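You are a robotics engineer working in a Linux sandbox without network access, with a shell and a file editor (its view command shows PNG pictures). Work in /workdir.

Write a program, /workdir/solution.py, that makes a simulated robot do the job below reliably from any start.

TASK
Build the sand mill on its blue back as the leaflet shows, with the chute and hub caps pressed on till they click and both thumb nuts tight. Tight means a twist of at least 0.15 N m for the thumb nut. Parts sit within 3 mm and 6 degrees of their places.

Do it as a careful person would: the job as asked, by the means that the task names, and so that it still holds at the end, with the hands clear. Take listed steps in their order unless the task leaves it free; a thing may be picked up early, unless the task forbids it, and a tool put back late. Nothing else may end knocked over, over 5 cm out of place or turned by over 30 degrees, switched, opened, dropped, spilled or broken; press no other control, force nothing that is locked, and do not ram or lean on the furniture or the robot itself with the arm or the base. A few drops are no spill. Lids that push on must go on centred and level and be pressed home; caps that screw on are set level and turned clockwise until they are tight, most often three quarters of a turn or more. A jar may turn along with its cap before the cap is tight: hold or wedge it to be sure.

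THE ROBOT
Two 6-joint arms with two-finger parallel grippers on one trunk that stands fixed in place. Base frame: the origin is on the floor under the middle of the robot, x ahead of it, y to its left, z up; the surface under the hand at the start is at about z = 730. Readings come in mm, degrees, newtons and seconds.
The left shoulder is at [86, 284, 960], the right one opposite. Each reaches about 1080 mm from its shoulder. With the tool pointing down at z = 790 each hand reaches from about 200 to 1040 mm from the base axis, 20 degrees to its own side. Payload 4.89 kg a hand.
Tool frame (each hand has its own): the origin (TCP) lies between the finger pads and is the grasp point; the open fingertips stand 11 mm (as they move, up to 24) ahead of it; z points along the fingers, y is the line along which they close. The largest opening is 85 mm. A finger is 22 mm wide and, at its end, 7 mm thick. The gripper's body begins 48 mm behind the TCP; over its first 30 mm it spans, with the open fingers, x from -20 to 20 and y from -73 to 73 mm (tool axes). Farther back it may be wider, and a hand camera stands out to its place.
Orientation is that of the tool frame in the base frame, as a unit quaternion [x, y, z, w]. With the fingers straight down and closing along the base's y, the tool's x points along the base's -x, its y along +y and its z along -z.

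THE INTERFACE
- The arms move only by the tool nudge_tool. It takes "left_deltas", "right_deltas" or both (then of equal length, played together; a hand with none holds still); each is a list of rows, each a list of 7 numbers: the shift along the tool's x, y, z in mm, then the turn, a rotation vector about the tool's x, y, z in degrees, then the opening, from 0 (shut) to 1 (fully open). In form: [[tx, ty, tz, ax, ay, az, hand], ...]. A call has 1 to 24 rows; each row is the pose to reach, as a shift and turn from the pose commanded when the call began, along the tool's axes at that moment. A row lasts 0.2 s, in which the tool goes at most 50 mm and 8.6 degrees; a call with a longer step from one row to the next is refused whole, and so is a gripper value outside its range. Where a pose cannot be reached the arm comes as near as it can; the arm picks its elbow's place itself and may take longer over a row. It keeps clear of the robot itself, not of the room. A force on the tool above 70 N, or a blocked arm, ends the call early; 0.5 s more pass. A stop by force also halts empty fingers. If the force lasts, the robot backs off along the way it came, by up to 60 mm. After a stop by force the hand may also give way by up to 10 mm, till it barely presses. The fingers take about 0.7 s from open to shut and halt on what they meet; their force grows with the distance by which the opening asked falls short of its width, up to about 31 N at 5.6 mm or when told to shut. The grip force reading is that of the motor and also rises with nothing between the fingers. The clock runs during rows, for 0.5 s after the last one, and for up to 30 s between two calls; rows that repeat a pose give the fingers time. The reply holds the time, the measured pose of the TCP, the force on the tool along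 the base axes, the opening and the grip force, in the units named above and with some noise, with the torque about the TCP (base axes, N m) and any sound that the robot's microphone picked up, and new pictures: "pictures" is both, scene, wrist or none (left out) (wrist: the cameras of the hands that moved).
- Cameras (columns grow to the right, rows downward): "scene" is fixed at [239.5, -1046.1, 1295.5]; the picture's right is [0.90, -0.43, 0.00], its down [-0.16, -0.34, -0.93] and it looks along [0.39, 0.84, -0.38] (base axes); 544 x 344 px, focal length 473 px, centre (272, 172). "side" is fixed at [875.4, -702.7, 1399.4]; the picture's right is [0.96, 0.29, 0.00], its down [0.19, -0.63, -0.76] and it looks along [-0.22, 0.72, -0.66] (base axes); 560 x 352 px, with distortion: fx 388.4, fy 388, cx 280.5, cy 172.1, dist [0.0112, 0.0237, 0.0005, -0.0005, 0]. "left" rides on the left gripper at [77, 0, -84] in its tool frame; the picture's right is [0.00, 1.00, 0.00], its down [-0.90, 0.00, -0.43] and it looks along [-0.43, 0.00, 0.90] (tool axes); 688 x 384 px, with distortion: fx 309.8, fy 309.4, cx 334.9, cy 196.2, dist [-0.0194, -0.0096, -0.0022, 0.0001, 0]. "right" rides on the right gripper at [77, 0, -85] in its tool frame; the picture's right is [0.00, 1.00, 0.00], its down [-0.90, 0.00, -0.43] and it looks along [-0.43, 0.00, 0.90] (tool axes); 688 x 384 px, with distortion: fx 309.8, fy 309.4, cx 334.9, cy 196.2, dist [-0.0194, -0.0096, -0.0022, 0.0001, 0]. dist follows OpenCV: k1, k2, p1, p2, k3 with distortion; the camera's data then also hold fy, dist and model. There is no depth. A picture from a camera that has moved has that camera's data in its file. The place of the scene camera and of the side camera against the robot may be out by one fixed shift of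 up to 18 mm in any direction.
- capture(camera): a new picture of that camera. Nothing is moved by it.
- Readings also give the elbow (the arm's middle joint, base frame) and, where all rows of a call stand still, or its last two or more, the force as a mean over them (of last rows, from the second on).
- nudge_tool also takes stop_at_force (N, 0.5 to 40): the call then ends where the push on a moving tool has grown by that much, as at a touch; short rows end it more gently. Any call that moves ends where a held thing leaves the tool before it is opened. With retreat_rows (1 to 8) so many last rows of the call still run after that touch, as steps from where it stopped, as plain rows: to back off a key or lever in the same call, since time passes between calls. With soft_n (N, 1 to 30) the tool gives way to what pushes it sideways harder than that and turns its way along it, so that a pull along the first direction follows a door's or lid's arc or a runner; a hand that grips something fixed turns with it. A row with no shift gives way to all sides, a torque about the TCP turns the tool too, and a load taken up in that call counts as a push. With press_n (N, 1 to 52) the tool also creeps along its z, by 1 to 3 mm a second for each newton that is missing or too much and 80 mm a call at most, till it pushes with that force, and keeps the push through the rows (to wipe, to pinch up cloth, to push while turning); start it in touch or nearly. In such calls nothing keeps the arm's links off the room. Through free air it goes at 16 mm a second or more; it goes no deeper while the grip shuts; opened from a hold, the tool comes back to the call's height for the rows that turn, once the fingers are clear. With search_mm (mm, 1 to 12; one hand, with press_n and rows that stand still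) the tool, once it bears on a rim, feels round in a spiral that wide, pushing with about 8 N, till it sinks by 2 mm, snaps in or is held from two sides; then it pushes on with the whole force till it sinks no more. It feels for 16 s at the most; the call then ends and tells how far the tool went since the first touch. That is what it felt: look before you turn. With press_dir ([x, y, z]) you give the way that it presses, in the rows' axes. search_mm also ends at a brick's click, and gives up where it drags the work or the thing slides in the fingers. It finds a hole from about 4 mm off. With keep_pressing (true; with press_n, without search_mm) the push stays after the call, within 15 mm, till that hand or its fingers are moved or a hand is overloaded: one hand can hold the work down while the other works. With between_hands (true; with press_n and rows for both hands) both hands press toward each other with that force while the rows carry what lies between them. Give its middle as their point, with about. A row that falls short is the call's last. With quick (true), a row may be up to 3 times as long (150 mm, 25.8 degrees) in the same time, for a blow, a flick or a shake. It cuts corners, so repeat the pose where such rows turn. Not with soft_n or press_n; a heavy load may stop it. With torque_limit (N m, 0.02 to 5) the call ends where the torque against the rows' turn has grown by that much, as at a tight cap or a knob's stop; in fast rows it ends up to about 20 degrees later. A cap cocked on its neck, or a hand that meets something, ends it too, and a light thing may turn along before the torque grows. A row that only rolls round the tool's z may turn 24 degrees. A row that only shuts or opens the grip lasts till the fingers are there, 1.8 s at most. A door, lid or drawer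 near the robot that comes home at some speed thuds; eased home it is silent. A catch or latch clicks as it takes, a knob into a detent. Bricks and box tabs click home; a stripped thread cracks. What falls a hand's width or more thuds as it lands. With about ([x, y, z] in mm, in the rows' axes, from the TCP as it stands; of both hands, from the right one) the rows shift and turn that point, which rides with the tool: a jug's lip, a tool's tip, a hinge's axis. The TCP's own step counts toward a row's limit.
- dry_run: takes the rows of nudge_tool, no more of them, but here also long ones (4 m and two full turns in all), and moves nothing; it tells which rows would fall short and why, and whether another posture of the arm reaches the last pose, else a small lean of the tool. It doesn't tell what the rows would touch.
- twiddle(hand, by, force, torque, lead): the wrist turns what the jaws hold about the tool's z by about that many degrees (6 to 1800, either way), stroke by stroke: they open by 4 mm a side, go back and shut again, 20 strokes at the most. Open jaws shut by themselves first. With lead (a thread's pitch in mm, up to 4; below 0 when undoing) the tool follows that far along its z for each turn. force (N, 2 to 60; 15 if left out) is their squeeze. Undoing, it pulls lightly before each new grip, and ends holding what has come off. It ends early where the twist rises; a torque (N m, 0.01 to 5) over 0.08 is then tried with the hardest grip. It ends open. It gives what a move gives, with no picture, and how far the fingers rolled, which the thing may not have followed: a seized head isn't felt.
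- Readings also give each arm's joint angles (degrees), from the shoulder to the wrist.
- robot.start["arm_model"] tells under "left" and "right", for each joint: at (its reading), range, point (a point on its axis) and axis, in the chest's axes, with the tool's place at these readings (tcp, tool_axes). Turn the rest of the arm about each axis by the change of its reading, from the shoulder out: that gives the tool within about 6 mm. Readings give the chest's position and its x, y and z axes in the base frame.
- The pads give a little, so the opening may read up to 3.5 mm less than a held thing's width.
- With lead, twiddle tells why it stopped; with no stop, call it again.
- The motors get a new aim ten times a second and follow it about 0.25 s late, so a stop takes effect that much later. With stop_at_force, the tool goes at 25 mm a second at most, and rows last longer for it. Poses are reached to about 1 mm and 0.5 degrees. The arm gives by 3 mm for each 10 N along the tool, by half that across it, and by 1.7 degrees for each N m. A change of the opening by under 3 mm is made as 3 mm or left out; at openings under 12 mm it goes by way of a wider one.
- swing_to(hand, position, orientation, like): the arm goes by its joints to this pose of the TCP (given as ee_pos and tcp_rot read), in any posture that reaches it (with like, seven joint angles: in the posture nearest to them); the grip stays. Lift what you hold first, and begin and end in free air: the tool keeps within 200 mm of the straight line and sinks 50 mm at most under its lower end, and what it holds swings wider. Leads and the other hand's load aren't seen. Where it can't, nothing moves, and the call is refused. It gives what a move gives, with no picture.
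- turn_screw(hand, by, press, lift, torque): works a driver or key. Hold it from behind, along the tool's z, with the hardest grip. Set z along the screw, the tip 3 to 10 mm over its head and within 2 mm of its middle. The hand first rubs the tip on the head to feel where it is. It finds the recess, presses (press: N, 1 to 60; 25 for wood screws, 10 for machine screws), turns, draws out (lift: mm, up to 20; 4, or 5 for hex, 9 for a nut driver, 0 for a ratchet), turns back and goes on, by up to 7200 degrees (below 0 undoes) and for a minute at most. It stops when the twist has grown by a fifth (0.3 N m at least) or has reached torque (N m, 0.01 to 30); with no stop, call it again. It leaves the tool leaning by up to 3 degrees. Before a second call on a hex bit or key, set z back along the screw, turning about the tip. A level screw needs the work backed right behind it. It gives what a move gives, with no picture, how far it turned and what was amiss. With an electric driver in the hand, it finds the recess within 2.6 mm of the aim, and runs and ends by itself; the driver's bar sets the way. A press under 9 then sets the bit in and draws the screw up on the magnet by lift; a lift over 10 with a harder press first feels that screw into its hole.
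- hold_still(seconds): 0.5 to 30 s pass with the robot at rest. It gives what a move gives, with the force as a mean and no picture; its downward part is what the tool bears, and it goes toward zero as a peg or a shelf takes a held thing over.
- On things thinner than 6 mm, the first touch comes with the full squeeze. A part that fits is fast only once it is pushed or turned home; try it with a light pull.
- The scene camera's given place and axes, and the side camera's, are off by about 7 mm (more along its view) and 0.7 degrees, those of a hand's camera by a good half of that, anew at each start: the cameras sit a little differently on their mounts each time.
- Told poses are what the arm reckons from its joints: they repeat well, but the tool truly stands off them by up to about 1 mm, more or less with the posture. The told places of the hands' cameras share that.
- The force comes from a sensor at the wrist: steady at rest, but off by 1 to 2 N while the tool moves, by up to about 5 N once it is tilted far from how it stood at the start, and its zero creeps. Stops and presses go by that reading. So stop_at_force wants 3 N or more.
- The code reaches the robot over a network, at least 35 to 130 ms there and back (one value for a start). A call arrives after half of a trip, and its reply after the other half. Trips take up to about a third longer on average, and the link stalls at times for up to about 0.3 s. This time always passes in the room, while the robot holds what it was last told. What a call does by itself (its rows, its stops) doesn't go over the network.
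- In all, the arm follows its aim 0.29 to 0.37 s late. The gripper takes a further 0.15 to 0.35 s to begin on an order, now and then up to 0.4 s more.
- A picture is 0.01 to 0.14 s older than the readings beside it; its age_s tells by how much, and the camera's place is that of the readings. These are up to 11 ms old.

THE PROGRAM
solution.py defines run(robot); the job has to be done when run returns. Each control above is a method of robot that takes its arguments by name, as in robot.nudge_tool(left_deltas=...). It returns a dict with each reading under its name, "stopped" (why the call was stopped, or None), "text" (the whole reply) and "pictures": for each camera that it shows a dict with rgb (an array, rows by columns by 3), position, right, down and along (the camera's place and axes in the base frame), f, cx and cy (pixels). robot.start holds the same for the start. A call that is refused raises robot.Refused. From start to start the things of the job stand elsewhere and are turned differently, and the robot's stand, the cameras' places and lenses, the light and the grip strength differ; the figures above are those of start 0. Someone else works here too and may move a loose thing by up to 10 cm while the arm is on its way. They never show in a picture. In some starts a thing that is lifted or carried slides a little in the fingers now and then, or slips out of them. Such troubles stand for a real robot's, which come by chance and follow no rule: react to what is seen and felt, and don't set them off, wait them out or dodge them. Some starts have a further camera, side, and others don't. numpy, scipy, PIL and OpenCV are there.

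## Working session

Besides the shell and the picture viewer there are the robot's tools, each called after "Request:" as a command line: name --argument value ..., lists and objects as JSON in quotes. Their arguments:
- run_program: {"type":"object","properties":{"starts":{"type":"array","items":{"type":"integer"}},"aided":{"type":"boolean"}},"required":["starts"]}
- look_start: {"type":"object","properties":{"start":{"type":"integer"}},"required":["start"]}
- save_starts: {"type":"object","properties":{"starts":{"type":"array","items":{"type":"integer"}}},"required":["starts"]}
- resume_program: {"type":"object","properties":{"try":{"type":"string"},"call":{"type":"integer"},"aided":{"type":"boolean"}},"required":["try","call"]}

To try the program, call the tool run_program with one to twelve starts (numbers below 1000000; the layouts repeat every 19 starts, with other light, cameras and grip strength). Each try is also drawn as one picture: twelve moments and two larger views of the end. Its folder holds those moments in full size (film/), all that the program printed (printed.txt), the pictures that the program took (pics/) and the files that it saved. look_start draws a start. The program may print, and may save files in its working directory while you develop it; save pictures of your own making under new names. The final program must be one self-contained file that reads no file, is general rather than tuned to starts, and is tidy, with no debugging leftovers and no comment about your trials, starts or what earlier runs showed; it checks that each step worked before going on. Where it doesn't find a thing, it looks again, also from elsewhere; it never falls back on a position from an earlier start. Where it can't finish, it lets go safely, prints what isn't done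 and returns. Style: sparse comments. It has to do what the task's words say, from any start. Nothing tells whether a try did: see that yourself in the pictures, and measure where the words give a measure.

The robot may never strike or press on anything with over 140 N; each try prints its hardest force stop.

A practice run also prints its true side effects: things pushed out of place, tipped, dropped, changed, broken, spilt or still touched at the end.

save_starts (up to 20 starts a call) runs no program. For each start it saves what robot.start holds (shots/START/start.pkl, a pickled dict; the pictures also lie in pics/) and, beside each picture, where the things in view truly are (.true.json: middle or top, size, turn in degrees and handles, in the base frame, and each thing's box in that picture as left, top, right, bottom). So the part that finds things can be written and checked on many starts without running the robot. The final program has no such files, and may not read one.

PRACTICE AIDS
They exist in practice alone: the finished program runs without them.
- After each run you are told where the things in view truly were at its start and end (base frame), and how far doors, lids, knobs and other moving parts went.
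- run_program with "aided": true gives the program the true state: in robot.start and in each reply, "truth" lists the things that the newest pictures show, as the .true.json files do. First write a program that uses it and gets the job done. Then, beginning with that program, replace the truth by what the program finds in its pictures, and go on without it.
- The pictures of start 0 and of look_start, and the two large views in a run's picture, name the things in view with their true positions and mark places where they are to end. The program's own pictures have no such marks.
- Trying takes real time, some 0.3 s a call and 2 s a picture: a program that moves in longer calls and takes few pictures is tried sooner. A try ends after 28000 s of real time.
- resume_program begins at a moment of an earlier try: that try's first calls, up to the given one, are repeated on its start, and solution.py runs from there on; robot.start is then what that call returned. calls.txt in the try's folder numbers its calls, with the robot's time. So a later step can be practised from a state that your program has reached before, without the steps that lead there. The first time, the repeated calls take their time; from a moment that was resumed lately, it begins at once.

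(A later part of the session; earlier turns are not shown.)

```bash
cd /workdir; cat src/20_parts.py
```

```text
# The kit. Each part's frame is at its underside and is turned like the back's when it is built in.

POSTS = [(-31, 88), (-31, -106)]
PINS = [(31, 88), (31, -106)]
BOSSES = [(12, 38), (-14, -14), (12, -66)]
PEG = (-36, 44)
PLATE, BOSS_TOP, PEG_TOP, PIN_TOP, POST_TOP, SLEEVE_TOP, AXLE_TOP = 5, 13, 17, 35, 64, 46, 57
BAR_THICK, COLLAR, TRAY_FLOOR, SOCKET_TOP, SOCKET_PITCH, RAILS = 5.3, 11.6, 4, 11.6, 50, 8
BAR_TOP = SLEEVE_TOP + BAR_THICK
PITCH = 1.
KNOTS = [POSTS[0], *BOSSES, POSTS[1]]


def back_shape():
    corner = np.array([38.35, 107.7]) + 12 * ring(7, -4, 97)
    outline = [(-59.9, -120), (59.9, -120), *corner, *(corner * [-1, 1])[::-1]]
    return Shape([Prism(outline, .8, PLATE), box(-39.6, -32.4, 40.3, 47.5, PLATE, PEG_TOP)]
                 + [cylinder(x, y, 7.6, PLATE, BOSS_TOP, bore=3.05) for x, y in BOSSES]
                 + [cylinder(x, y, 2.85, PLATE, PIN_TOP - 2, 'bs') for x, y in PINS]
                 + [cylinder(x, y, 2.85, PLATE, POST_TOP - 2, 'bs') for x, y in POSTS])


def wheel_shape():
    solids = [cylinder(0, 0, 25.9, 0, 2.5, bore=3.3), cylinder(0, 0, 6.9, 2.5, 29.7, 't', 3.3)]
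    for angle in range(0, 360, 60):
        a, b, c, d = carry(turn(z=angle), [(6, 0, 0), (19.1, 0, 0), (18.5, -.2, 0), (24.3, 4.8, 0)])[:, :2]
        solids += [beam(a, b, 2.3, 2.5, 27.6, 'tb'), beam(c, d, 2.3, 2.5, 27.6)]
    return Shape(solids)


def bar_shape():
    solids = [cylinder(x, y, 11.9, 0, BAR_THICK + .1, bore=3.9) for x, y in POSTS]
    for x, y in BOSSES:
        solids += [cylinder(x, y, 12, 0, BAR_THICK), cylinder(x, y, 6.3, BAR_THICK, COLLAR, bore=3.95)]
    for a, b in zip(KNOTS, KNOTS[1:]):
        solids += [beam(a, b, 14.9, 0, BAR_THICK, 'tb'), beam(a, b, 11.8, BAR_THICK, 10.5, trim=17.2)]
    return Shape(solids)


def tray_outline(radius):
    middles = [(116.5, 126.5), (-116.5, 126.5), (-116.5, -126.5), (116.5, -126.5)]
    return np.vstack([m + radius * ring(3, 90 * i - 22.5, 90 * i + 112.5) for i, m in enumerate(middles)])


SLEEVES = [cylinder(x, 0, 6.9, 0, 40.6, bore=3.5) for x in (-31, 31)]
SHAPES = {
    'back': back_shape(),
    'axle': Shape([cylinder(0, 0, 2.85, 1.1, 50.4, 'bs'), cylinder(0, 0, 1.75, 0, 51.5, 't')], 1),
    'socket': Shape([cylinder(0, 0, 8.8, 0, SOCKET_TOP)]),
    'stand': Shape([cylinder(0, 0, 8.8, 0, SOCKET_TOP), cylinder(0, 0, 2.85, SOCKET_TOP, 51.5, 'ts')]),
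    'tray': Shape([Prism(tray_outline(13), 0, 14, 'tb'), Prism(tray_outline(10.5), 0, 14, '')], 2.5),
    'rails': Shape([box(-48, 28.5, y - 5, y + 5, 0, RAILS) for y in (-69, 51)], 2.5),
    'leaflet': Shape([box(-1, 1, -210, 210, 0, 297)], 6),
    'chute': Shape([box(-7.8, 7.8, -7.8, 7.8, 0, 33.7), beam((5.25, -6.4), (13, -23.7), 2.7, 0, 33.7)], 1.2),
    'wheel': wheel_shape(),
    'hopper': Shape([Prism([(-8, -16), (8, -16), (35.9, 33.9), (-35.9, 33.9)], 0, 40.6),
                     box(-26, 26, -2, 2, 0, 40.6, 'tb'), *SLEEVES]),
    'foot': Shape([box(-55.7, 55.7, -13.9, -9.2, 0, 40.5), *SLEEVES,
                   *[box(x - 3, x + 3, -11, -5, 0, 40.5, 'tb') for x in (-31, 31)]]),
    'bar': bar_shape(),
    'nut': Shape([cylinder(0, 0, 12.1, 5, 14.9, 't', 3), cylinder(0, 0, 12.3, 4, 13, 'bs'),
                  cylinder(0, 0, 8, 0, 4, 'bs', 3)], 1.2),
    'cap': Shape([cylinder(0, 0, 10.9, 0, 10.5), cylinder(0, 0, 8, 0, 7, '', 6.9)], 1.2),
}
RIM = Shape([beam(a, b, 2.2, TRAY_FLOOR, 14, 't') for a, b in zip(tray_outline(12), np.roll(tray_outline(12), 1, 0))], 3)
PERIOD = {'tray': 180, 'wheel': 60, 'nut': 15, 'cap': 15, 'axle': 15}
# The parts that are the same either way up.
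FLIPS = {kind: shift(z=SHAPES[kind].high[2]) @ turn(y=180) for kind in ('axle', 'hopper', 'foot')}
# How to set a tumbled part down, the best way first: upright, aslant so that it tips upright, or on a handier side.
RESTS = {'axle': [turn(y=90)], 'bar': [turn()], 'chute': [turn(), turn(y=-90), turn(x=-90)],
         'cap': [turn(), turn(y=25), turn(y=90)], 'nut': [turn(), turn(y=20), turn(y=90)],
         'wheel': [turn(y=tilt) @ turn(z=-101.2) for tilt in (0, 30, 98)],
         'hopper': [turn(), turn(x=-90), turn(y=-90)], 'foot': [turn(), turn(x=90), turn(y=60) @ turn(x=90)]}
STEPS = ([('axle', None, shift(*boss, PLATE)) for boss in BOSSES]
         + [('chute', 'pink', shift(*PEG, PLATE))]
         + [('wheel', colour, shift(*boss, BOSS_TOP)) for colour, boss in zip(('red', 'yellow', 'green'), BOSSES)]
         + [('hopper', 'orange', shift(0, POSTS[0][1], PLATE)), ('foot', 'teal', shift(0, POSTS[1][1], PLATE)),
            ('bar', 'white', shift(z=SLEEVE_TOP))]
         + [('nut', 'yellow', shift(*post, BAR_TOP)) for post in POSTS]
         + [('cap', 'purple', shift(*boss, BAR_TOP)) for boss in BOSSES])

# How high over its seat each part first meets what it goes on.
ENTRY = {'axle': BOSS_TOP - PLATE, 'chute': PEG_TOP - PLATE, 'wheel': AXLE_TOP - BOSS_TOP, 'hopper': POST_TOP - PLATE,
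         'foot': POST_TOP - PLATE, 'bar': POST_TOP - SLEEVE_TOP, 'nut': POST_TOP - BAR_TOP, 'cap': COLLAR - BAR_THICK}
# How high over its seat a part may stand once it has gone on, before it is pressed or screwed down.
STANDOFF = {'chute': 4, 'nut': 9, 'cap': 4}
CLICKING = ('chute', 'cap')
# The parts that are too low to be gripped over a tray's rim.
SQUAT = ('nut', 'cap')
# How far a part may sit off its seat: three shifts, three turns.
PLAY = {'axle': (.2, .2, .3, .5, .5, 0), 'chute': (.3, .3, .5, .5, .5, 1), 'hopper': (.4, .4, .3, .3, .3, .5),
        'foot': (.4, .4, .3, .3, .3, .5), 'bar': (.6, .6, 1, .3, 2, .4), 'nut': (.3, .3, 2, 0, 0, 0),
        'cap': (.7, .7, 1, 0, 0, 0)}


class Thing(Body):
    """`home` is where it was taken from, `grip` its likely pose in the hand, `seat` its pose on the back.

    A `tumbled` part does not stand upright on a floor; a `perched` one has to be set down before it is built in."""

    def __init__(self, kind, colour, pose=np.eye(4)):
        super().__init__(SHAPES[kind], pose)
        self.kind, self.colour = kind, colour
        self.home = self.grip = self.seat = self.goal = self.hold = self.taker = None
        self.tumbled = self.perched = False


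# The hand.

DOWN = turn(y=180)


def fingertip(opening):
    """How far the fingertips stand ahead of the TCP."""
    return np.sqrt(57.15 ** 2 - (opening / 2 - 5.4) ** 2) - 32.3


def fingers(opening):
    tip, solids = fingertip(opening), []
    for half, inner, outer, start, end in ((11.2, 0, 7.5, 0, 38), (9, 7, 14, 9, 45), (13, 0, 16, 37, 60),
                                           (18, 10, 32, 43, 80)):
        for side in (1, -1):
            y = sorted((side * (opening / 2 + inner), side * (opening / 2 + outer)))
            solids.append(box(-half, half, *y, tip - end, tip - start, ''))
    return Shape(solids, 20)


@functools.lru_cache(None)
def whole_hand(opening):
    return Shape(fingers(opening).solids + [box(-20, 20, -73, 73, -78, -48, ''), box(-45, 45, -45, 45, -240, -78, ''),
                                            box(45, 105, -25, 25, -115, -58, '')], 20)


# The hand's corners, and a ring that takes in the wrist however it is rolled.
HAND = np.vstack([whole_hand(30).corners, at_height(160 * ring(8), -242)])


class Hold:
    """How a part is gripped: its width, the opening to come with, and places (x, y, z, yaw) for the fingertips."""

    def __init__(self, width, opening, places):
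        self.width, self.opening, self.places = width, opening, places
        self.least = max(width - 4, .7 * width)


@functools.lru_cache(None)
def grips(kind):
    """The tool's poses on a part and their holds, each with a cost for lying off the best one."""
    hold, found = HOLDS[kind], []
    holds = [(0, hold)] + [(4, Hold(hold.width, hold.width + 5, hold.places))] * (kind in SQUAT)
    leans, shorts = (0, 10, -10, 20, -20, 30, -30, 45, -45, 60, -60), (0,) if kind == 'cap' else (0, 2)
    asides = (0, 4, -4, 7, -7) if kind in SQUAT else (0, 4, -4)
    for place, lean, aside, short in itertools.product(hold.places, leans, asides, shorts):
        pose = flat(*place) @ shift(z=5) @ turn(y=lean) @ DOWN @ shift(aside, 0, 5 - short - fingertip(hold.width))
        if whole_hand(hold.opening).gap(carry(inv(pose), SHAPES[kind].skin[::3])).min() > 1:
            found += [(abs(aside) + 2 * short + cost, pose, way) for cost, way in holds]
    return found


def round_places(x, y, z, step=15, first=0):
    return [(x, y, z, yaw) for yaw in np.arange(first, first + 360, step)]


def rib_places():
    for a, b in np.array([KNOTS[1:3], KNOTS[2:4]]):
        yield from round_places(*(a + b) / 2, 0, 180, bearing(b - a))


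HOLDS = {
    'back': Hold(15.5, 32, round_places(*BOSSES[1], PLATE + 1.5, 30)),
    'axle': Hold(6, 22, round_places(0, 0, 19)),
    'chute': Hold(16, 30, round_places(0, 4, 16, 180, 90)),
    'wheel': Hold(51, 63, round_places(0, 0, 12, 60, 101.2)),
    'hopper': Hold(76, 85, round_places(0, 0, 20, 180, 90)),
    'foot': Hold(4.8, 20, round_places(0, -11.55, 22, 180)),
    'bar': Hold(14.8, 30, list(rib_places())),
    'nut': Hold(25.5, 38, round_places(0, 0, 3, 5)),
    'cap': Hold(21.6, 31, round_places(0, 0, 4.7, 5)),
}


def across(width, x, y, yaw, heights):
    return Hold(width, min(width + 12, 85), [flat(x, y, z, yaw) for z in heights])


def endwise(height, *spots):
    return Hold(height, height + 12, [shift(x, y, height / 2) @ turn(x=90) for x, y in spots])


# Holds for tumbled parts. Their places are frames that have to lie between the pads, which shut along y.
SPARE_HOLDS = {
    'axle': [across(6, 0, 0, 0, (26, 36, 46))],
    'chute': [endwise(33.7, (0, -6), (6, 0), (-6, 0))]
    + [across(*hold, (5, 17, 29)) for hold in ((16, 0, 2, 90), (16, -3, 0, 0), (32, 5, -8.2, 0), (2.7, 11, -19, 114))],
    'wheel': [across(51, 0, 0, 101.2, (8, 20))],
    'hopper': [endwise(40.6, (0, 0), (22, 10)), across(76, 0, 0, 90, (6, 20, 34))],
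    'foot': [endwise(40.6, *[(x, -11.5) for x in (0, 18, -18, 40, -40)])]
    + [across(*hold, (6, 20, 34)) for hold in ((76, 0, 0, 90), (13.8, 31, 0, 90), (4.8, 0, -11.55, 0))],
    'bar': [across(14.8, x, y, yaw, (3,)) for x, y, _, yaw in HOLDS['bar'].places[::2]],
    'nut': [across(25.5, 0, 0, 0, (9,))],
    'cap': [across(21.6, 0, 0, 0, (4.5,))],
}
```

```bash
cd /workdir; cat src/35_find.py
```

```text
# Finding: a shape's outline is matched with the patches of its colour.

SURE = .97
HUES = {'blue': (208, 240, .28), 'orange': (12, 33, .64), 'yellow': (38, 68, .58), 'red': (-8, 10, .6),
        'green': (112, 155, .4), 'teal': (158, 197, .36), 'pink': (-44, -8, .26), 'purple': (250, 308, .26)}


def silhouette(picture, bodies, solids=slice(None)):
    mask = np.zeros(picture.size[::-1], np.uint8)
    for body in bodies:
        for solid in body.shape.solids[solids]:
            seen = carry(picture.sees(body), solid.skin(6))
            if seen[:, 2].max() > 15:
                cv2.fillConvexPoly(mask, cv2.convexHull(picture.project(seen[seen[:, 2] > 15]).astype(np.int32)), 1)
    return mask


def colour_masks(picture):
    hsv = cv2.cvtColor(cv2.GaussianBlur(picture.rgb, (0, 0), .8).astype(np.float32) / 255, cv2.COLOR_RGB2HSV)
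    hue, saturation, value = hsv.transpose(2, 0, 1)
    hand = silhouette(picture, picture.own, slice(6))
    black = cv2.morphologyEx(((value < .22) & (saturation < .45)).astype(np.uint8), cv2.MORPH_OPEN, np.ones((7, 7)))
    hand = cv2.dilate(hand | black & cv2.dilate(hand, np.ones((81, 301))), np.ones((5, 5))) > 0
    masks = {name: ((hue - low) % 360 < high - low) & (saturation > least) & (value > .07)
             for name, (low, high, least) in HUES.items()}
    woody, glare = (hue > 26) & (hue < 64) & (saturation < .58) & ~hand, value > .98
    sure = woody & (saturation > .23) & (hue < 46) & ~glare
    pale = .66 * np.median(np.r_[saturation[sure], .38])
    masks['wood'] = woody & (saturation > np.where(glare, pale / 3, pale))
    masks['wood'] &= value > .55 * np.percentile(np.r_[value[sure], .4], 80)
    masks['grey'] = (saturation < np.where((hue > 90) & (hue < 250), .28, pale)) & (value > .1) & ~hand & ~masks['wood']
    whiteness, ground = value * (1 - saturation), (masks['wood'] | masks['grey']).astype(np.float32)
    around = cv2.blur(whiteness * ground, (121, 121)) / (cv2.blur(ground, (121, 121)) + 1e-3)
    masks['white'] = masks['grey'] & (whiteness > np.minimum(1.2 * around, .87))
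    masks['hand'], masks['glare'] = hand, whiteness > .95
    masks['grey'] &= ~masks['glare']
    return masks


def colours(picture, colour):
    """Where the picture shows the colour, and where it would unless something is in front."""
    if not picture.masks:
        picture.masks = colour_masks(picture)
    masks = picture.masks
    if (colour,) not in masks:
        front = [masks[c] for c in HUES if c != colour and (c != 'blue' or colour in ('grey', 'wood'))]
        front += [masks['white' if colour in HUES else 'glare'], masks['hand']]
        masks[colour,] = masks[colour] | ~np.any(front, 0)
    return masks[colour], masks[colour,]


def overlap(picture, thing):
    """Pixel counts within the thing's outline (its colour, in view, all) and round it (its colour, in view)."""
    seen = carry(picture.sees(thing), thing.shape.corners)
    if seen[:, 2].min() < 15:
        return np.zeros(5)
    uv = picture.project(seen)
    halo = int(min(2 + thing.shape.size / 6, 14) * picture.f[0] / seen[:, 2].mean()) + 1
    low = np.clip(uv.min(0) - halo, 0, picture.size).astype(int)
    high = np.clip(uv.max(0) + halo + 1, 0, picture.size).astype(int)
    if (high - low).min() < 2:
        return np.zeros(5)
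    outline = np.zeros((high - low)[::-1], np.uint8)
    for corners in np.split(np.round(4 * (uv - low)).astype(np.int32), thing.shape.splits):
        cv2.fillConvexPoly(outline, cv2.convexHull(corners), 1, shift=2)
    shown, open_view, glare = (mask[low[1]:high[1], low[0]:high[0]]
                               for mask in (*colours(picture, thing.colour), picture.masks['glare']))
    near = (cv2.dilate(outline, np.ones((2 * halo + 1,) * 2, np.uint8)) > outline) & ~glare
    outline = outline > 0
    return np.array([np.count_nonzero(m) for m in (outline & shown, outline & open_view, outline,
                                                   near & shown, near & open_view)])


def likeness(pictures, thing, strict=False):
    counts = np.array([overlap(p, thing) for p in pictures])
    hit, inside, _, spill, around = counts.sum(0)
    return hit / (inside + spill + .1 * counts[:, 2].max() + 10) * (1 - strict * spill / (around + 10))


def climb(pictures, thing, ways, rounds=3):
    """Moves the thing along the ways (pose -> pose, by an amount) for as long as its likeness grows."""
    best, pose = likeness(pictures, thing), thing.pose
    for size in .5 ** np.arange(rounds):
        for _ in range(8):
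            before = best
            for way, amount in itertools.product(ways, (size, -size)):
                thing.pose = way(pose, amount)
                score = likeness(pictures, thing)
                if score > best:
                    best, pose = score, thing.pose
            if best < before + 1e-3:
                break
    thing.pose = pose
    return best


def slides(thing):
    step = 2 + thing.shape.size / 12

    def spin(pose, amount):
        centre = carry(pose, thing.shape.centre)
        return shift(*centre) @ turn(z=amount * np.degrees(step / thing.shape.size)) @ shift(*-centre) @ pose
    return [lambda pose, a: shift(x=a * step) @ pose, lambda pose, a: shift(y=a * step) @ pose, spin]


def level(thing, spread=3., rise=0., tilt=0.):
    """The freedom of a thing that lies on something level."""
    spin = min(np.degrees(spread / thing.shape.size) * 2, 6)
    return freedom([spread, spread, rise, tilt, tilt, spin], inv(thing.pose) @ shift(*thing.centre))


def around(pose, step):
    return [shift(x, y) @ pose for x, y in itertools.product((0, -step, step), repeat=2)]


def patches(picture, colour):
    """The middle and the area of each patch of a colour."""
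    mask = cv2.morphologyEx(colours(picture, colour)[0].astype(np.uint8), cv2.MORPH_CLOSE, np.ones((3, 3)))
    _, _, stats, middles = cv2.connectedComponentsWithStats(mask)
    return [(middle, area) for middle, area in zip(middles[1:], stats[1:, cv2.CC_STAT_AREA]) if area > 40]


def resting(shape, rest, spot, yaw):
    """The pose of a shape that rests that way up, with its middle over the spot."""
    lowest = carry(rest, shape.corners)[:, 2].min(initial=0)
    return flat(*spot, yaw) @ shift(*-carry(rest, shape.centre)[:2], -lowest) @ rest


def merit(thing, colour, edges):
    """A score from likeness and support; about 1 and more is a find. Pale things go more by their edges."""
    return colour / 2 + edges + .2 if thing.colour == 'white' else colour + edges / 2


def best_pose(pictures, thing, poses, scenery, keep=3):
    """Sets the thing where it best matches the pictures, setting out from the poses; returns how well."""
    def score(pose):
        thing.pose = pose
        return likeness(pictures, thing)
    starts, results = [], [(0, 0, poses[0])]
    for value, i in sorted(((score(pose), i) for i, pose in enumerate(poses)), reverse=True):
        if value > .15 and len(starts) < keep and all(
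                norm(untwist(inv(pose) @ poses[i])) > 14 + thing.shape.size / 10 or pose[2, 3] != poses[i][2, 3]
                for pose in starts):
            starts.append(poses[i])
    for thing.pose in starts:
        if thing.colour != 'white' and climb(pictures, thing, slides(thing)) < max(.4, results[0][1] - .15):
            continue
        clearest = sorted(pictures, key=lambda p: -overlap(p, thing)[0])[:2]
        edges = support(refine(clearest, {thing: level(thing)}, scenery, WIDE[1:] if thing.colour == 'white' else NEAR)[thing])
        value = likeness(pictures, thing, strict=True)
        results = sorted(results + [(merit(thing, value, edges), value, thing.pose)], key=lambda r: -r[0])
    thing.pose = results[0][2]
    return results[0][0]


def distinct(found):
    found = sorted(found, key=lambda f: -f[0])
    return [(score, thing) for i, (score, thing) in enumerate(found)
            if all(norm(thing.centre - other.centre) > thing.shape.size for _, other in found[:i])]


def in_the_open(spot, picture, scenery):
    """Whether a spot is within reach and not just something drawn on the leaflet."""
    return norm(spot[:2]) < 1300 and not any(b.shape.hides(carry(inv(b.pose), [spot]), inv(picture.sees(b))[:3, 3], 0)[0]
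                                             for b in scenery if b.kind == 'leaflet')


def seek(pictures, kind, colour, floors, scenery, rests=(np.eye(4),)):
    """Things of that kind in the pictures, the likeliest first, each with its score."""
    shape, found, tried = SHAPES[kind], [], []
    blobs = [(area, i, middle) for i, p in enumerate(pictures) for middle, area in patches(p, colour)]
    for area, i, middle in sorted(blobs, key=lambda blob: -blob[0]):
        picture, thing = pictures[i], Thing(kind, colour)
        spot = picture.on_level(middle, TABLE + min(shape.centre[2], 20))[0]
        if not in_the_open(spot, picture, scenery) or any(norm(spot[:2] - other[:2]) < 5 + shape.size / 3 for other in tried):
            continue
        thing.pose = resting(shape, rests[0], [*spot[:2], floors(spot)[0]], 0)
        if not .25 < area / (overlap(picture, thing)[2] + 1) < 4:
            continue
        poses = [resting(shape, rest, [*spot[:2], z], yaw) for rest in rests for z in floors(spot)
                 for yaw in range(0, PERIOD.get(kind, 360) if rest is rests[0] else 360, 15)]
        score = best_pose(pictures, thing, poses, scenery)
        tried.append(spot)
        if score > .5 and in_the_open(thing.centre, picture, scenery) and picture.inside(picture.pixels(thing.centre)):
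            tried.append(thing.centre)
            found.append((score, thing))
    return distinct(found)


def edge_field(picture, xy, z):
    """The picture's edges laid out on a level grid, as complex numbers with twice the angle of their direction."""
    seen = carry(inv(picture.camera), at_height(xy.reshape(-1, 2), z)).reshape(*xy.shape[:2], 3)
    uv = picture.project(seen)
    slope = np.stack([picture.sample(image, uv) for image in picture.slopes], -1)
    gx, gy = ((slope * np.gradient(uv, axis=axis)[:, :, None]).sum(-1) for axis in (1, 0))
    field, strength = -((gx + 1j * gy) ** 2).sum(-1), (slope ** 2).sum((2, 3)) / picture.grain ** 2
    return field / (abs(field) + 1e-6) * strength / (strength + 36) * (picture.inside(uv) & (seen[..., 2] > 50))


def grid(size):
    return np.stack(np.meshgrid(*[np.arange(size) - size // 2] * 2), -1)


def apart(peaks, most):
    """The highest peaks (votes, spot, yaw) that lie apart."""
    best = []
    for peak in sorted(peaks, key=lambda peak: -peak[0]):
        if all(norm(peak[1] - other[1]) > 20 for other in best):
            best.append(peak)
    return best[:most]


def outlined(pictures, shape, height, floor, middle, cell=2., size=512):
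    """Spots and yaws round the middle at which the shape's edges at that height match those of the pictures."""
    xy = middle[:2] + cell * grid(size)
    field = sum(edge_field(picture, xy, floor + height) for picture in pictures)
    spectrum, peaks = fft.fft2(ndimage.gaussian_filter(field, 1).astype(np.complex64)), []
    chosen = shape.bare[:len(shape.points)] & (abs(shape.points[:, 2] - height) < 1)
    for yaw in range(0, 360, 2):
        x, y, _ = np.round(carry(turn(z=yaw), shape.points[chosen] - shape.centre) / cell).astype(int).T
        template = np.zeros((size, size), np.complex64)
        np.add.at(template, (y, x), (carry(turn(z=yaw), shape.tangents[chosen]) @ [1, 1j, 0]) ** 2)
        votes = fft.ifft2(spectrum * np.conj(fft.fft2(template))).real
        peaks.append((votes.max(), xy.reshape(-1, 2)[votes.argmax()], yaw))
    return apart(peaks, 3)


def seek_pale(pictures, kind, colour, floors, scenery, middle):
    """Like seek, for the trays and the white bar, which colour does not set off well enough."""
    shape, found = SHAPES[kind], []
    height, floor = (BAR_THICK, TABLE + RAILS) if kind == 'bar' else (shape.high[2], TABLE)
    for picture in pictures:
        for _, spot, yaw in outlined([picture], shape, height, floor, middle):
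            thing = Thing(kind, colour)
            poses = [resting(shape, np.eye(4), [*spot, z], yaw) for z in floors(np.r_[spot, TABLE])]
            score = best_pose(pictures, thing, poses, scenery)
            if in_the_open(thing.centre, picture, scenery):
                found.append((score, thing))
    return distinct(found)


def seek_stands(pictures, tray, scenery):
    """The row of the axles' sockets has the colour of its tray and is found by their round edges."""
    xy = np.stack(np.meshgrid(np.arange(-115., 116), np.arange(-125., 126)), -1)
    points = carry(tray.pose, at_height(xy.reshape(-1, 2), TRAY_FLOOR + SOCKET_TOP))
    votes, views = np.zeros(xy.shape[:2]), np.zeros(xy.shape[:2])
    for picture in pictures:
        uv = picture.pixels(points).reshape(xy.shape)
        plain = colours(picture, 'grey')[0] & ~picture.masks['white']
        plain = picture.sample(plain.astype(np.float32), uv) * picture.inside(uv) > .5
        plain = cv2.erode(plain.astype(np.uint8), cv2.getStructuringElement(cv2.MORPH_ELLIPSE, (21, 21)))
        grey = cv2.GaussianBlur(np.log(picture.sample(picture.rgb.astype(np.float32), uv).mean(2) + 5), (0, 0), .7)
        slope = np.stack(np.gradient(grey - cv2.GaussianBlur(grey, (0, 0), 2.5))[::-1], -1)
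        slope /= norm(slope)[..., None] + .015
        rounds = [np.roll(abs(slope @ out) - abs(slope @ [-out[1], out[0]]),
                          tuple(-np.round(8.8 * out[::-1]).astype(int)), (0, 1)) for out in ring(24)]
        weight = plain * (300 / norm(picture.camera[:3, 3] - points).reshape(plain.shape)) ** 4
        votes += weight * np.mean(rounds, 0)
        views += weight
    votes = cv2.GaussianBlur(votes / (views + .2), (0, 0), .8)
    rows = []
    for angle in np.radians([-2, -1, 0, 1, 2, 88, 89, 90, 91, 92]):
        pitch = np.round(SOCKET_PITCH * np.array([np.cos(angle), np.sin(angle)])).astype(int)
        three = [cv2.warpAffine(votes, np.c_[np.eye(2), k * pitch], votes.shape[::-1]) for k in (-1, 0, 1)]
        scores = (np.mean(three, 0) + np.min(three, 0)) / 2
        rows.append((scores.max(), xy.reshape(-1, 2)[scores.argmax()], pitch))
    score, middle, pitch = max(rows, key=lambda row: row[0])
    return [(score, Thing('stand', None, tray.pose @ shift(*middle + k * pitch, TRAY_FLOOR))) for k in (-1, 0, 1)]


def best_fit(pictures, thing, poses, free, scenery, steps=NEAR):
    """Fits the thing's edges, setting out from each of the poses; keeps the best fit and returns its support."""
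    results = []
    for thing.pose in poses:
        results.append((support(refine(pictures, {thing: free}, scenery, steps)[thing]), thing.pose))
    edges, thing.pose = max(results, key=lambda r: r[0])
    return edges


def axle_ends(picture, axle):
    """How far along the held axle's supposed axis its tip and top are seen from their places, and if clearly.

    At the tip the mirror shank ceases to differ from what lies beside it; the top is a colourless spot."""
    def rise(values, *windows):
        before, after = (np.mean([np.roll(values, -k, 0) for k in range(*window)], 0) for window in windows)
        return after - before
    heights = np.arange(-40, 80, .25)
    points = carry(axle.pose, heights[:, None] * UP) + np.linspace((0, -5, 0), (0, 5, 0), 21)[:, None]
    rgb = picture.sample(cv2.GaussianBlur(picture.rgb.astype(np.float32), (0, 0), .9),
                         picture.project(carry(inv(picture.mount), points)))
    light = np.log(rgb + 15)
    shank, sides = light[6:15], (light[:3].mean(0), light[-3:].mean(0))
    contrast = np.min([norm(shank - side) for side in sides], 0).mean(0)
    own, *beside = (norm(rise(strip, (-12, -3), (4, 13))) for strip in (shank.mean(0), *sides))
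    tip = (rise(contrast, (-24, -1), (2, 25)) + own - np.max(beside, 0)) * (abs(heights + 8) < 22)
    top = rise(np.log(np.ptp(rgb[10], axis=1) + 10), (-12, 5), (10, 17)) * (abs(heights - 44) < 16)
    return heights[[tip.argmax(), top.argmax()]] - (-3.6, 51.6), np.array([tip.max() > .3, top.max() > 1])


def slippage(picture, axle, pads, knocked):
    """How the held axle has moved between the pads. It can only have slid outward, unless it was knocked."""
    misses, clear = axle_ends(picture, axle)
    clear &= [knocked, knocked or misses[1] < 0]
    if (abs(misses) * clear).max() < 2.5:
        return np.eye(4)
    ends, to_camera = np.array([0 * UP, axle.shape.high * UP]), inv(picture.mount)
    seen = picture.project(carry(to_camera @ axle.pose, ends + misses[:, None] * UP))

    def slip(x):
        return pads @ turn(y=x[1] * clear[0]) @ inv(pads) @ shift(*x[0] * axle.pose[:3, 2])

    def errors(x):
        return np.r_[(picture.project(carry(to_camera @ slip(x) @ axle.pose, ends)) - seen)[clear, 1], x / 20]
    return slip(optimize.least_squares(errors, (0., 0.)).x)


# Finding a part that has fallen, and may lie any way up.

def strays(picture, kind, colour, known):
    """Points on the patches of a colour that the known things leave unexplained."""
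    shown, open_view = colours(picture, colour)
    same = [t for t in known if t.colour == colour and not t.hand or t.kind == 'leaflet']
    free = cv2.dilate(silhouette(picture, same), np.ones((7, 7))) == 0
    picture.masks[colour], picture.masks[colour,] = shown & free, open_view & free
    found, thing = [], Thing(kind, colour)
    for middle, area in patches(picture, colour):
        thing.pose = resting(thing.shape, RESTS[kind][0], [*picture.on_level(middle, TABLE + 15)[0, :2], TABLE], 0)
        if .25 < area / (overlap(picture, thing)[2] + 1) < 3:
            found.append(thing.centre)
    return found


def streaks(picture, known):
    """Points at which an axle may lie on the back. It makes a colour of its own there: whatever is not blue."""
    back = [t for t in known if t.kind == 'back']
    blue, _ = colours(picture, 'blue')
    covered = cv2.dilate(silhouette(picture, [t for t in known if t not in back and not t.hand]), np.ones((7, 7)))
    bare = (cv2.erode(silhouette(picture, back, slice(1)), np.ones((7, 7))) > covered) & ~picture.masks['hand']
    picture.masks['steel'], picture.masks['steel',] = bare & ~blue, bare
    return strays(picture, 'axle', 'steel', known)


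def without(picture, known):
    """The picture with the edges of the known things blotted out; the face of the back's plate stays."""
    back = [t for t in known if t.kind == 'back']
    plate = silhouette(picture, back, slice(1))
    mask = (silhouette(picture, [t for t in known if not t.hand and t not in back])
            | silhouette(picture, back, slice(1, None)) | plate - cv2.erode(plate, np.ones((7, 7))))
    picture = copy.copy(picture)
    picture.slopes = [image * (cv2.dilate(mask, np.ones((5, 5))) == 0)[..., None] for image in picture.slopes]
    return picture


def rods(pictures, middle, known, size):
    """Votes, places and yaws of short bands of parallel edges, such as a lying axle makes; nearness counts too."""
    pictures, peaks = [without(picture, known) for picture in pictures], []
    remoteness = np.maximum(norm(grid(size)) - 40, 0) / 400
    for z, yaw in itertools.product(TABLE + np.array([3, 7, 11]), range(0, 180, 4)):
        xy = middle[:2] + grid(size) @ turn(z=yaw)[:2, :2].T
        along = np.mean([np.maximum(edge_field(picture, xy, z).real, 0) for picture in pictures], 0)
        pieces = cv2.blur(along, (13, 7))
        band = [np.roll(pieces, k, 1) for k in (-18, -6, 6, 18)]
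        ends, sides = [np.roll(pieces, k, 1) for k in (-34, 34)], [np.roll(np.mean(band, 0), k, 0) for k in (-9, 9)]
        votes = (np.mean(band, 0) + np.min(band, 0) - np.sum(ends, 0) - np.mean(sides, 0) - remoteness)[15:-15, 35:-35]
        peaks.append((votes.max(), np.r_[xy[15:-15, 35:-35].reshape(-1, 2)[votes.argmax()], z], yaw))
    return apart(peaks, 4)


def uprights(pictures, middle, known, size):
    """Likewise for the bands that a standing axle makes, which lead away from each camera."""
    pictures, xy = [without(picture, known) for picture in pictures], middle[:2] + grid(size)
    outward = [np.exp(-2j * np.angle((xy - picture.camera[:2, 3]) @ [1, 1j])) for picture in pictures]

    def piece(height):
        return cv2.blur(np.mean([np.maximum((edge_field(picture, xy, TABLE + height + more) * out).real, 0)
                                 for picture, out in zip(pictures, outward) for more in (-3, 3)], 0), (7, 7))
    band = [piece(height) for height in (11, 23, 35, 47)]
    votes = np.mean(band, 0) + np.min(band, 0) - piece(-14) - piece(72) - cv2.blur(np.mean(band, 0), (31, 31))
    tops = np.argwhere(votes == ndimage.maximum_filter(votes, 21))
    return apart([(votes[i, j], np.r_[xy[i, j], TABLE + 25], 0) for i, j in tops], 3)


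def bar_poses(pictures, spot, known, size):
    shape, pictures = SHAPES['bar'], [without(picture, known) for picture in pictures]
    return [resting(shape, np.eye(4), [*xy, z], yaw) for z in TABLE + np.array([3, 13])
            for _, xy, yaw in outlined(pictures, shape, BAR_THICK, z, spot, size=size)]


def hints(pictures, kind, colour, spot, known):
    """Points at which wide views may show the part, the likeliest first."""
    if kind == 'axle':
        peaks = [(votes + .4 - norm(point - spot) / 400, point, yaw)
                 for votes, point, yaw in uprights(pictures, spot, known, 384)] + rods(pictures, spot, known, 384)
        points = [point for picture in pictures for point in streaks(picture, known)][:2]
        points += [point for _, point, _ in sorted(peaks, key=lambda peak: -peak[0])]
    elif kind == 'bar':
        points = [carry(pose, SHAPES[kind].centre) for pose in bar_poses(pictures, spot, known, 512)]
    else:
        points = [point for picture in pictures for point in strays(picture, kind, colour, known)]
        points.sort(key=lambda point: norm(point - spot))
    return [point for i, point in enumerate(points) if all(norm(point - other) > 25 for other in points[:i])]


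def attitudes(kind):
    """All ways up, some 20 degrees apart."""
    return [turn(z=yaw) @ turn(y=tilt) @ turn(z=roll) for tilt in np.linspace(0, 180, 9)
            for yaw in np.arange(0, 360, 22.5 / (np.sin(np.radians(tilt)) + .01))
            for roll in range(0, PERIOD.get(kind, 360), 20)]


def coloured_poses(pictures, thing, spot, known):
    """Poses near the spot in which the thing fills the patches of its colour in views from several sides."""
    across, sums = .01 * np.eye(3), .01 * spot
    for picture in pictures:
        for point in sorted(strays(picture, thing.kind, thing.colour, known), key=lambda p: norm(p - spot))[:1]:
            ray = unit(point - picture.camera[:3, 3])
            off_ray = np.eye(3) - np.outer(ray, ray)
            across, sums = across + off_ray, sums + off_ray @ point
    centre, middle = np.linalg.solve(across, sums), shift(*thing.shape.centre)
    ways = [lambda pose, a, way=way: pose @ middle @ twist(a * way) @ inv(middle)
            for way in np.diag([1.5 + thing.shape.size / 15] * 3 + [10] * 3)]

    def score(pose):
        thing.pose = pose
        return likeness(pictures, thing)
    ranked = sorted((shift(*centre) @ T @ inv(middle) for T in attitudes(thing.kind)), key=score, reverse=True)
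    starts, poses = [], []
    for up in (1, -1):
        thing.pose = next(pose for pose in ranked if pose[2, 2] * up > .99)
        climb(pictures, thing, ways[:3] + ways[5:])
        poses.append(thing.pose)
    for pose in ranked:
        turns = (inv(other) @ pose for other in starts)
        if len(starts) < 10 and all((tilt_of(T) if thing.kind in PERIOD else norm(untwist(T)[3:])) > 35 for T in turns):
            thing.pose = pose
            climb(pictures, thing, ways)
            starts, poses = starts + [pose], poses + [thing.pose]
    return poses


def locate_axle(pictures, spot, known):
    """An axle near the spot that lies on the back, or stands or lies elsewhere; with its score."""
    axle, steel = Thing('axle', None), Thing('axle', 'steel')
    if sum(bool(streaks(picture, known)) for picture in pictures) > 1:
        results = [(likeness(pictures, steel), steel.pose) for steel.pose in coloured_poses(pictures, steel, spot, known)]
        alike, axle.pose = max(results, key=lambda r: r[0])
        if alike > .55:
            return alike + .5, axle
    votes, point, _ = uprights(pictures, spot, known, 80)[0]
    edges = best_fit(pictures, axle, [shift(*point[:2], TABLE + 3)], level(axle, 1.5, 1.5), known)
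    standing, (lying, point, yaw) = .1 + votes / 2 + edges, rods(pictures, spot, known, 120)[0]
    if lying > standing:
        axle.pose = flat(*point, yaw) @ turn(y=90) @ shift(*-axle.shape.centre)
    return .1 + max(lying, standing), axle


def locate(pictures, kind, colour, spot, known):
    """The part near the spot, in the pose that explains most edges of close views; with its score."""
    if kind == 'axle':
        return locate_axle(pictures, spot, known)
    thing, results = Thing(kind, colour), []
    middle = shift(*thing.shape.centre)
    if kind == 'bar':
        poses = [pose @ middle @ turn(x=tilt) @ inv(middle) for pose in bar_poses(pictures, spot, known, 256)
                 for tilt in (0, -6, 6)]
    else:
        poses = coloured_poses(pictures, thing, spot, known)
    for thing.pose in poses:
        for steps in (WIDE[kind != 'bar':4], NEAR):
            traces = refine(pictures, {thing: freedom([3, 3, 3, 6, 6, 6], middle)}, known, steps)[thing]
        hits = np.concatenate([t.hits() for t in traces] + [np.zeros(0)])
        alike = .5 if kind == 'bar' else likeness(pictures, thing)
        if carry(thing.pose, thing.shape.corners)[:, 2].min() > TABLE - 3:
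            results.append((alike * (hits.sum() - .6 * len(hits)), merit(thing, alike, support(traces)), thing.pose))
    _, score, thing.pose = max(results, key=lambda r: r[0], default=(0, 0, thing.pose))
    return score, thing
```

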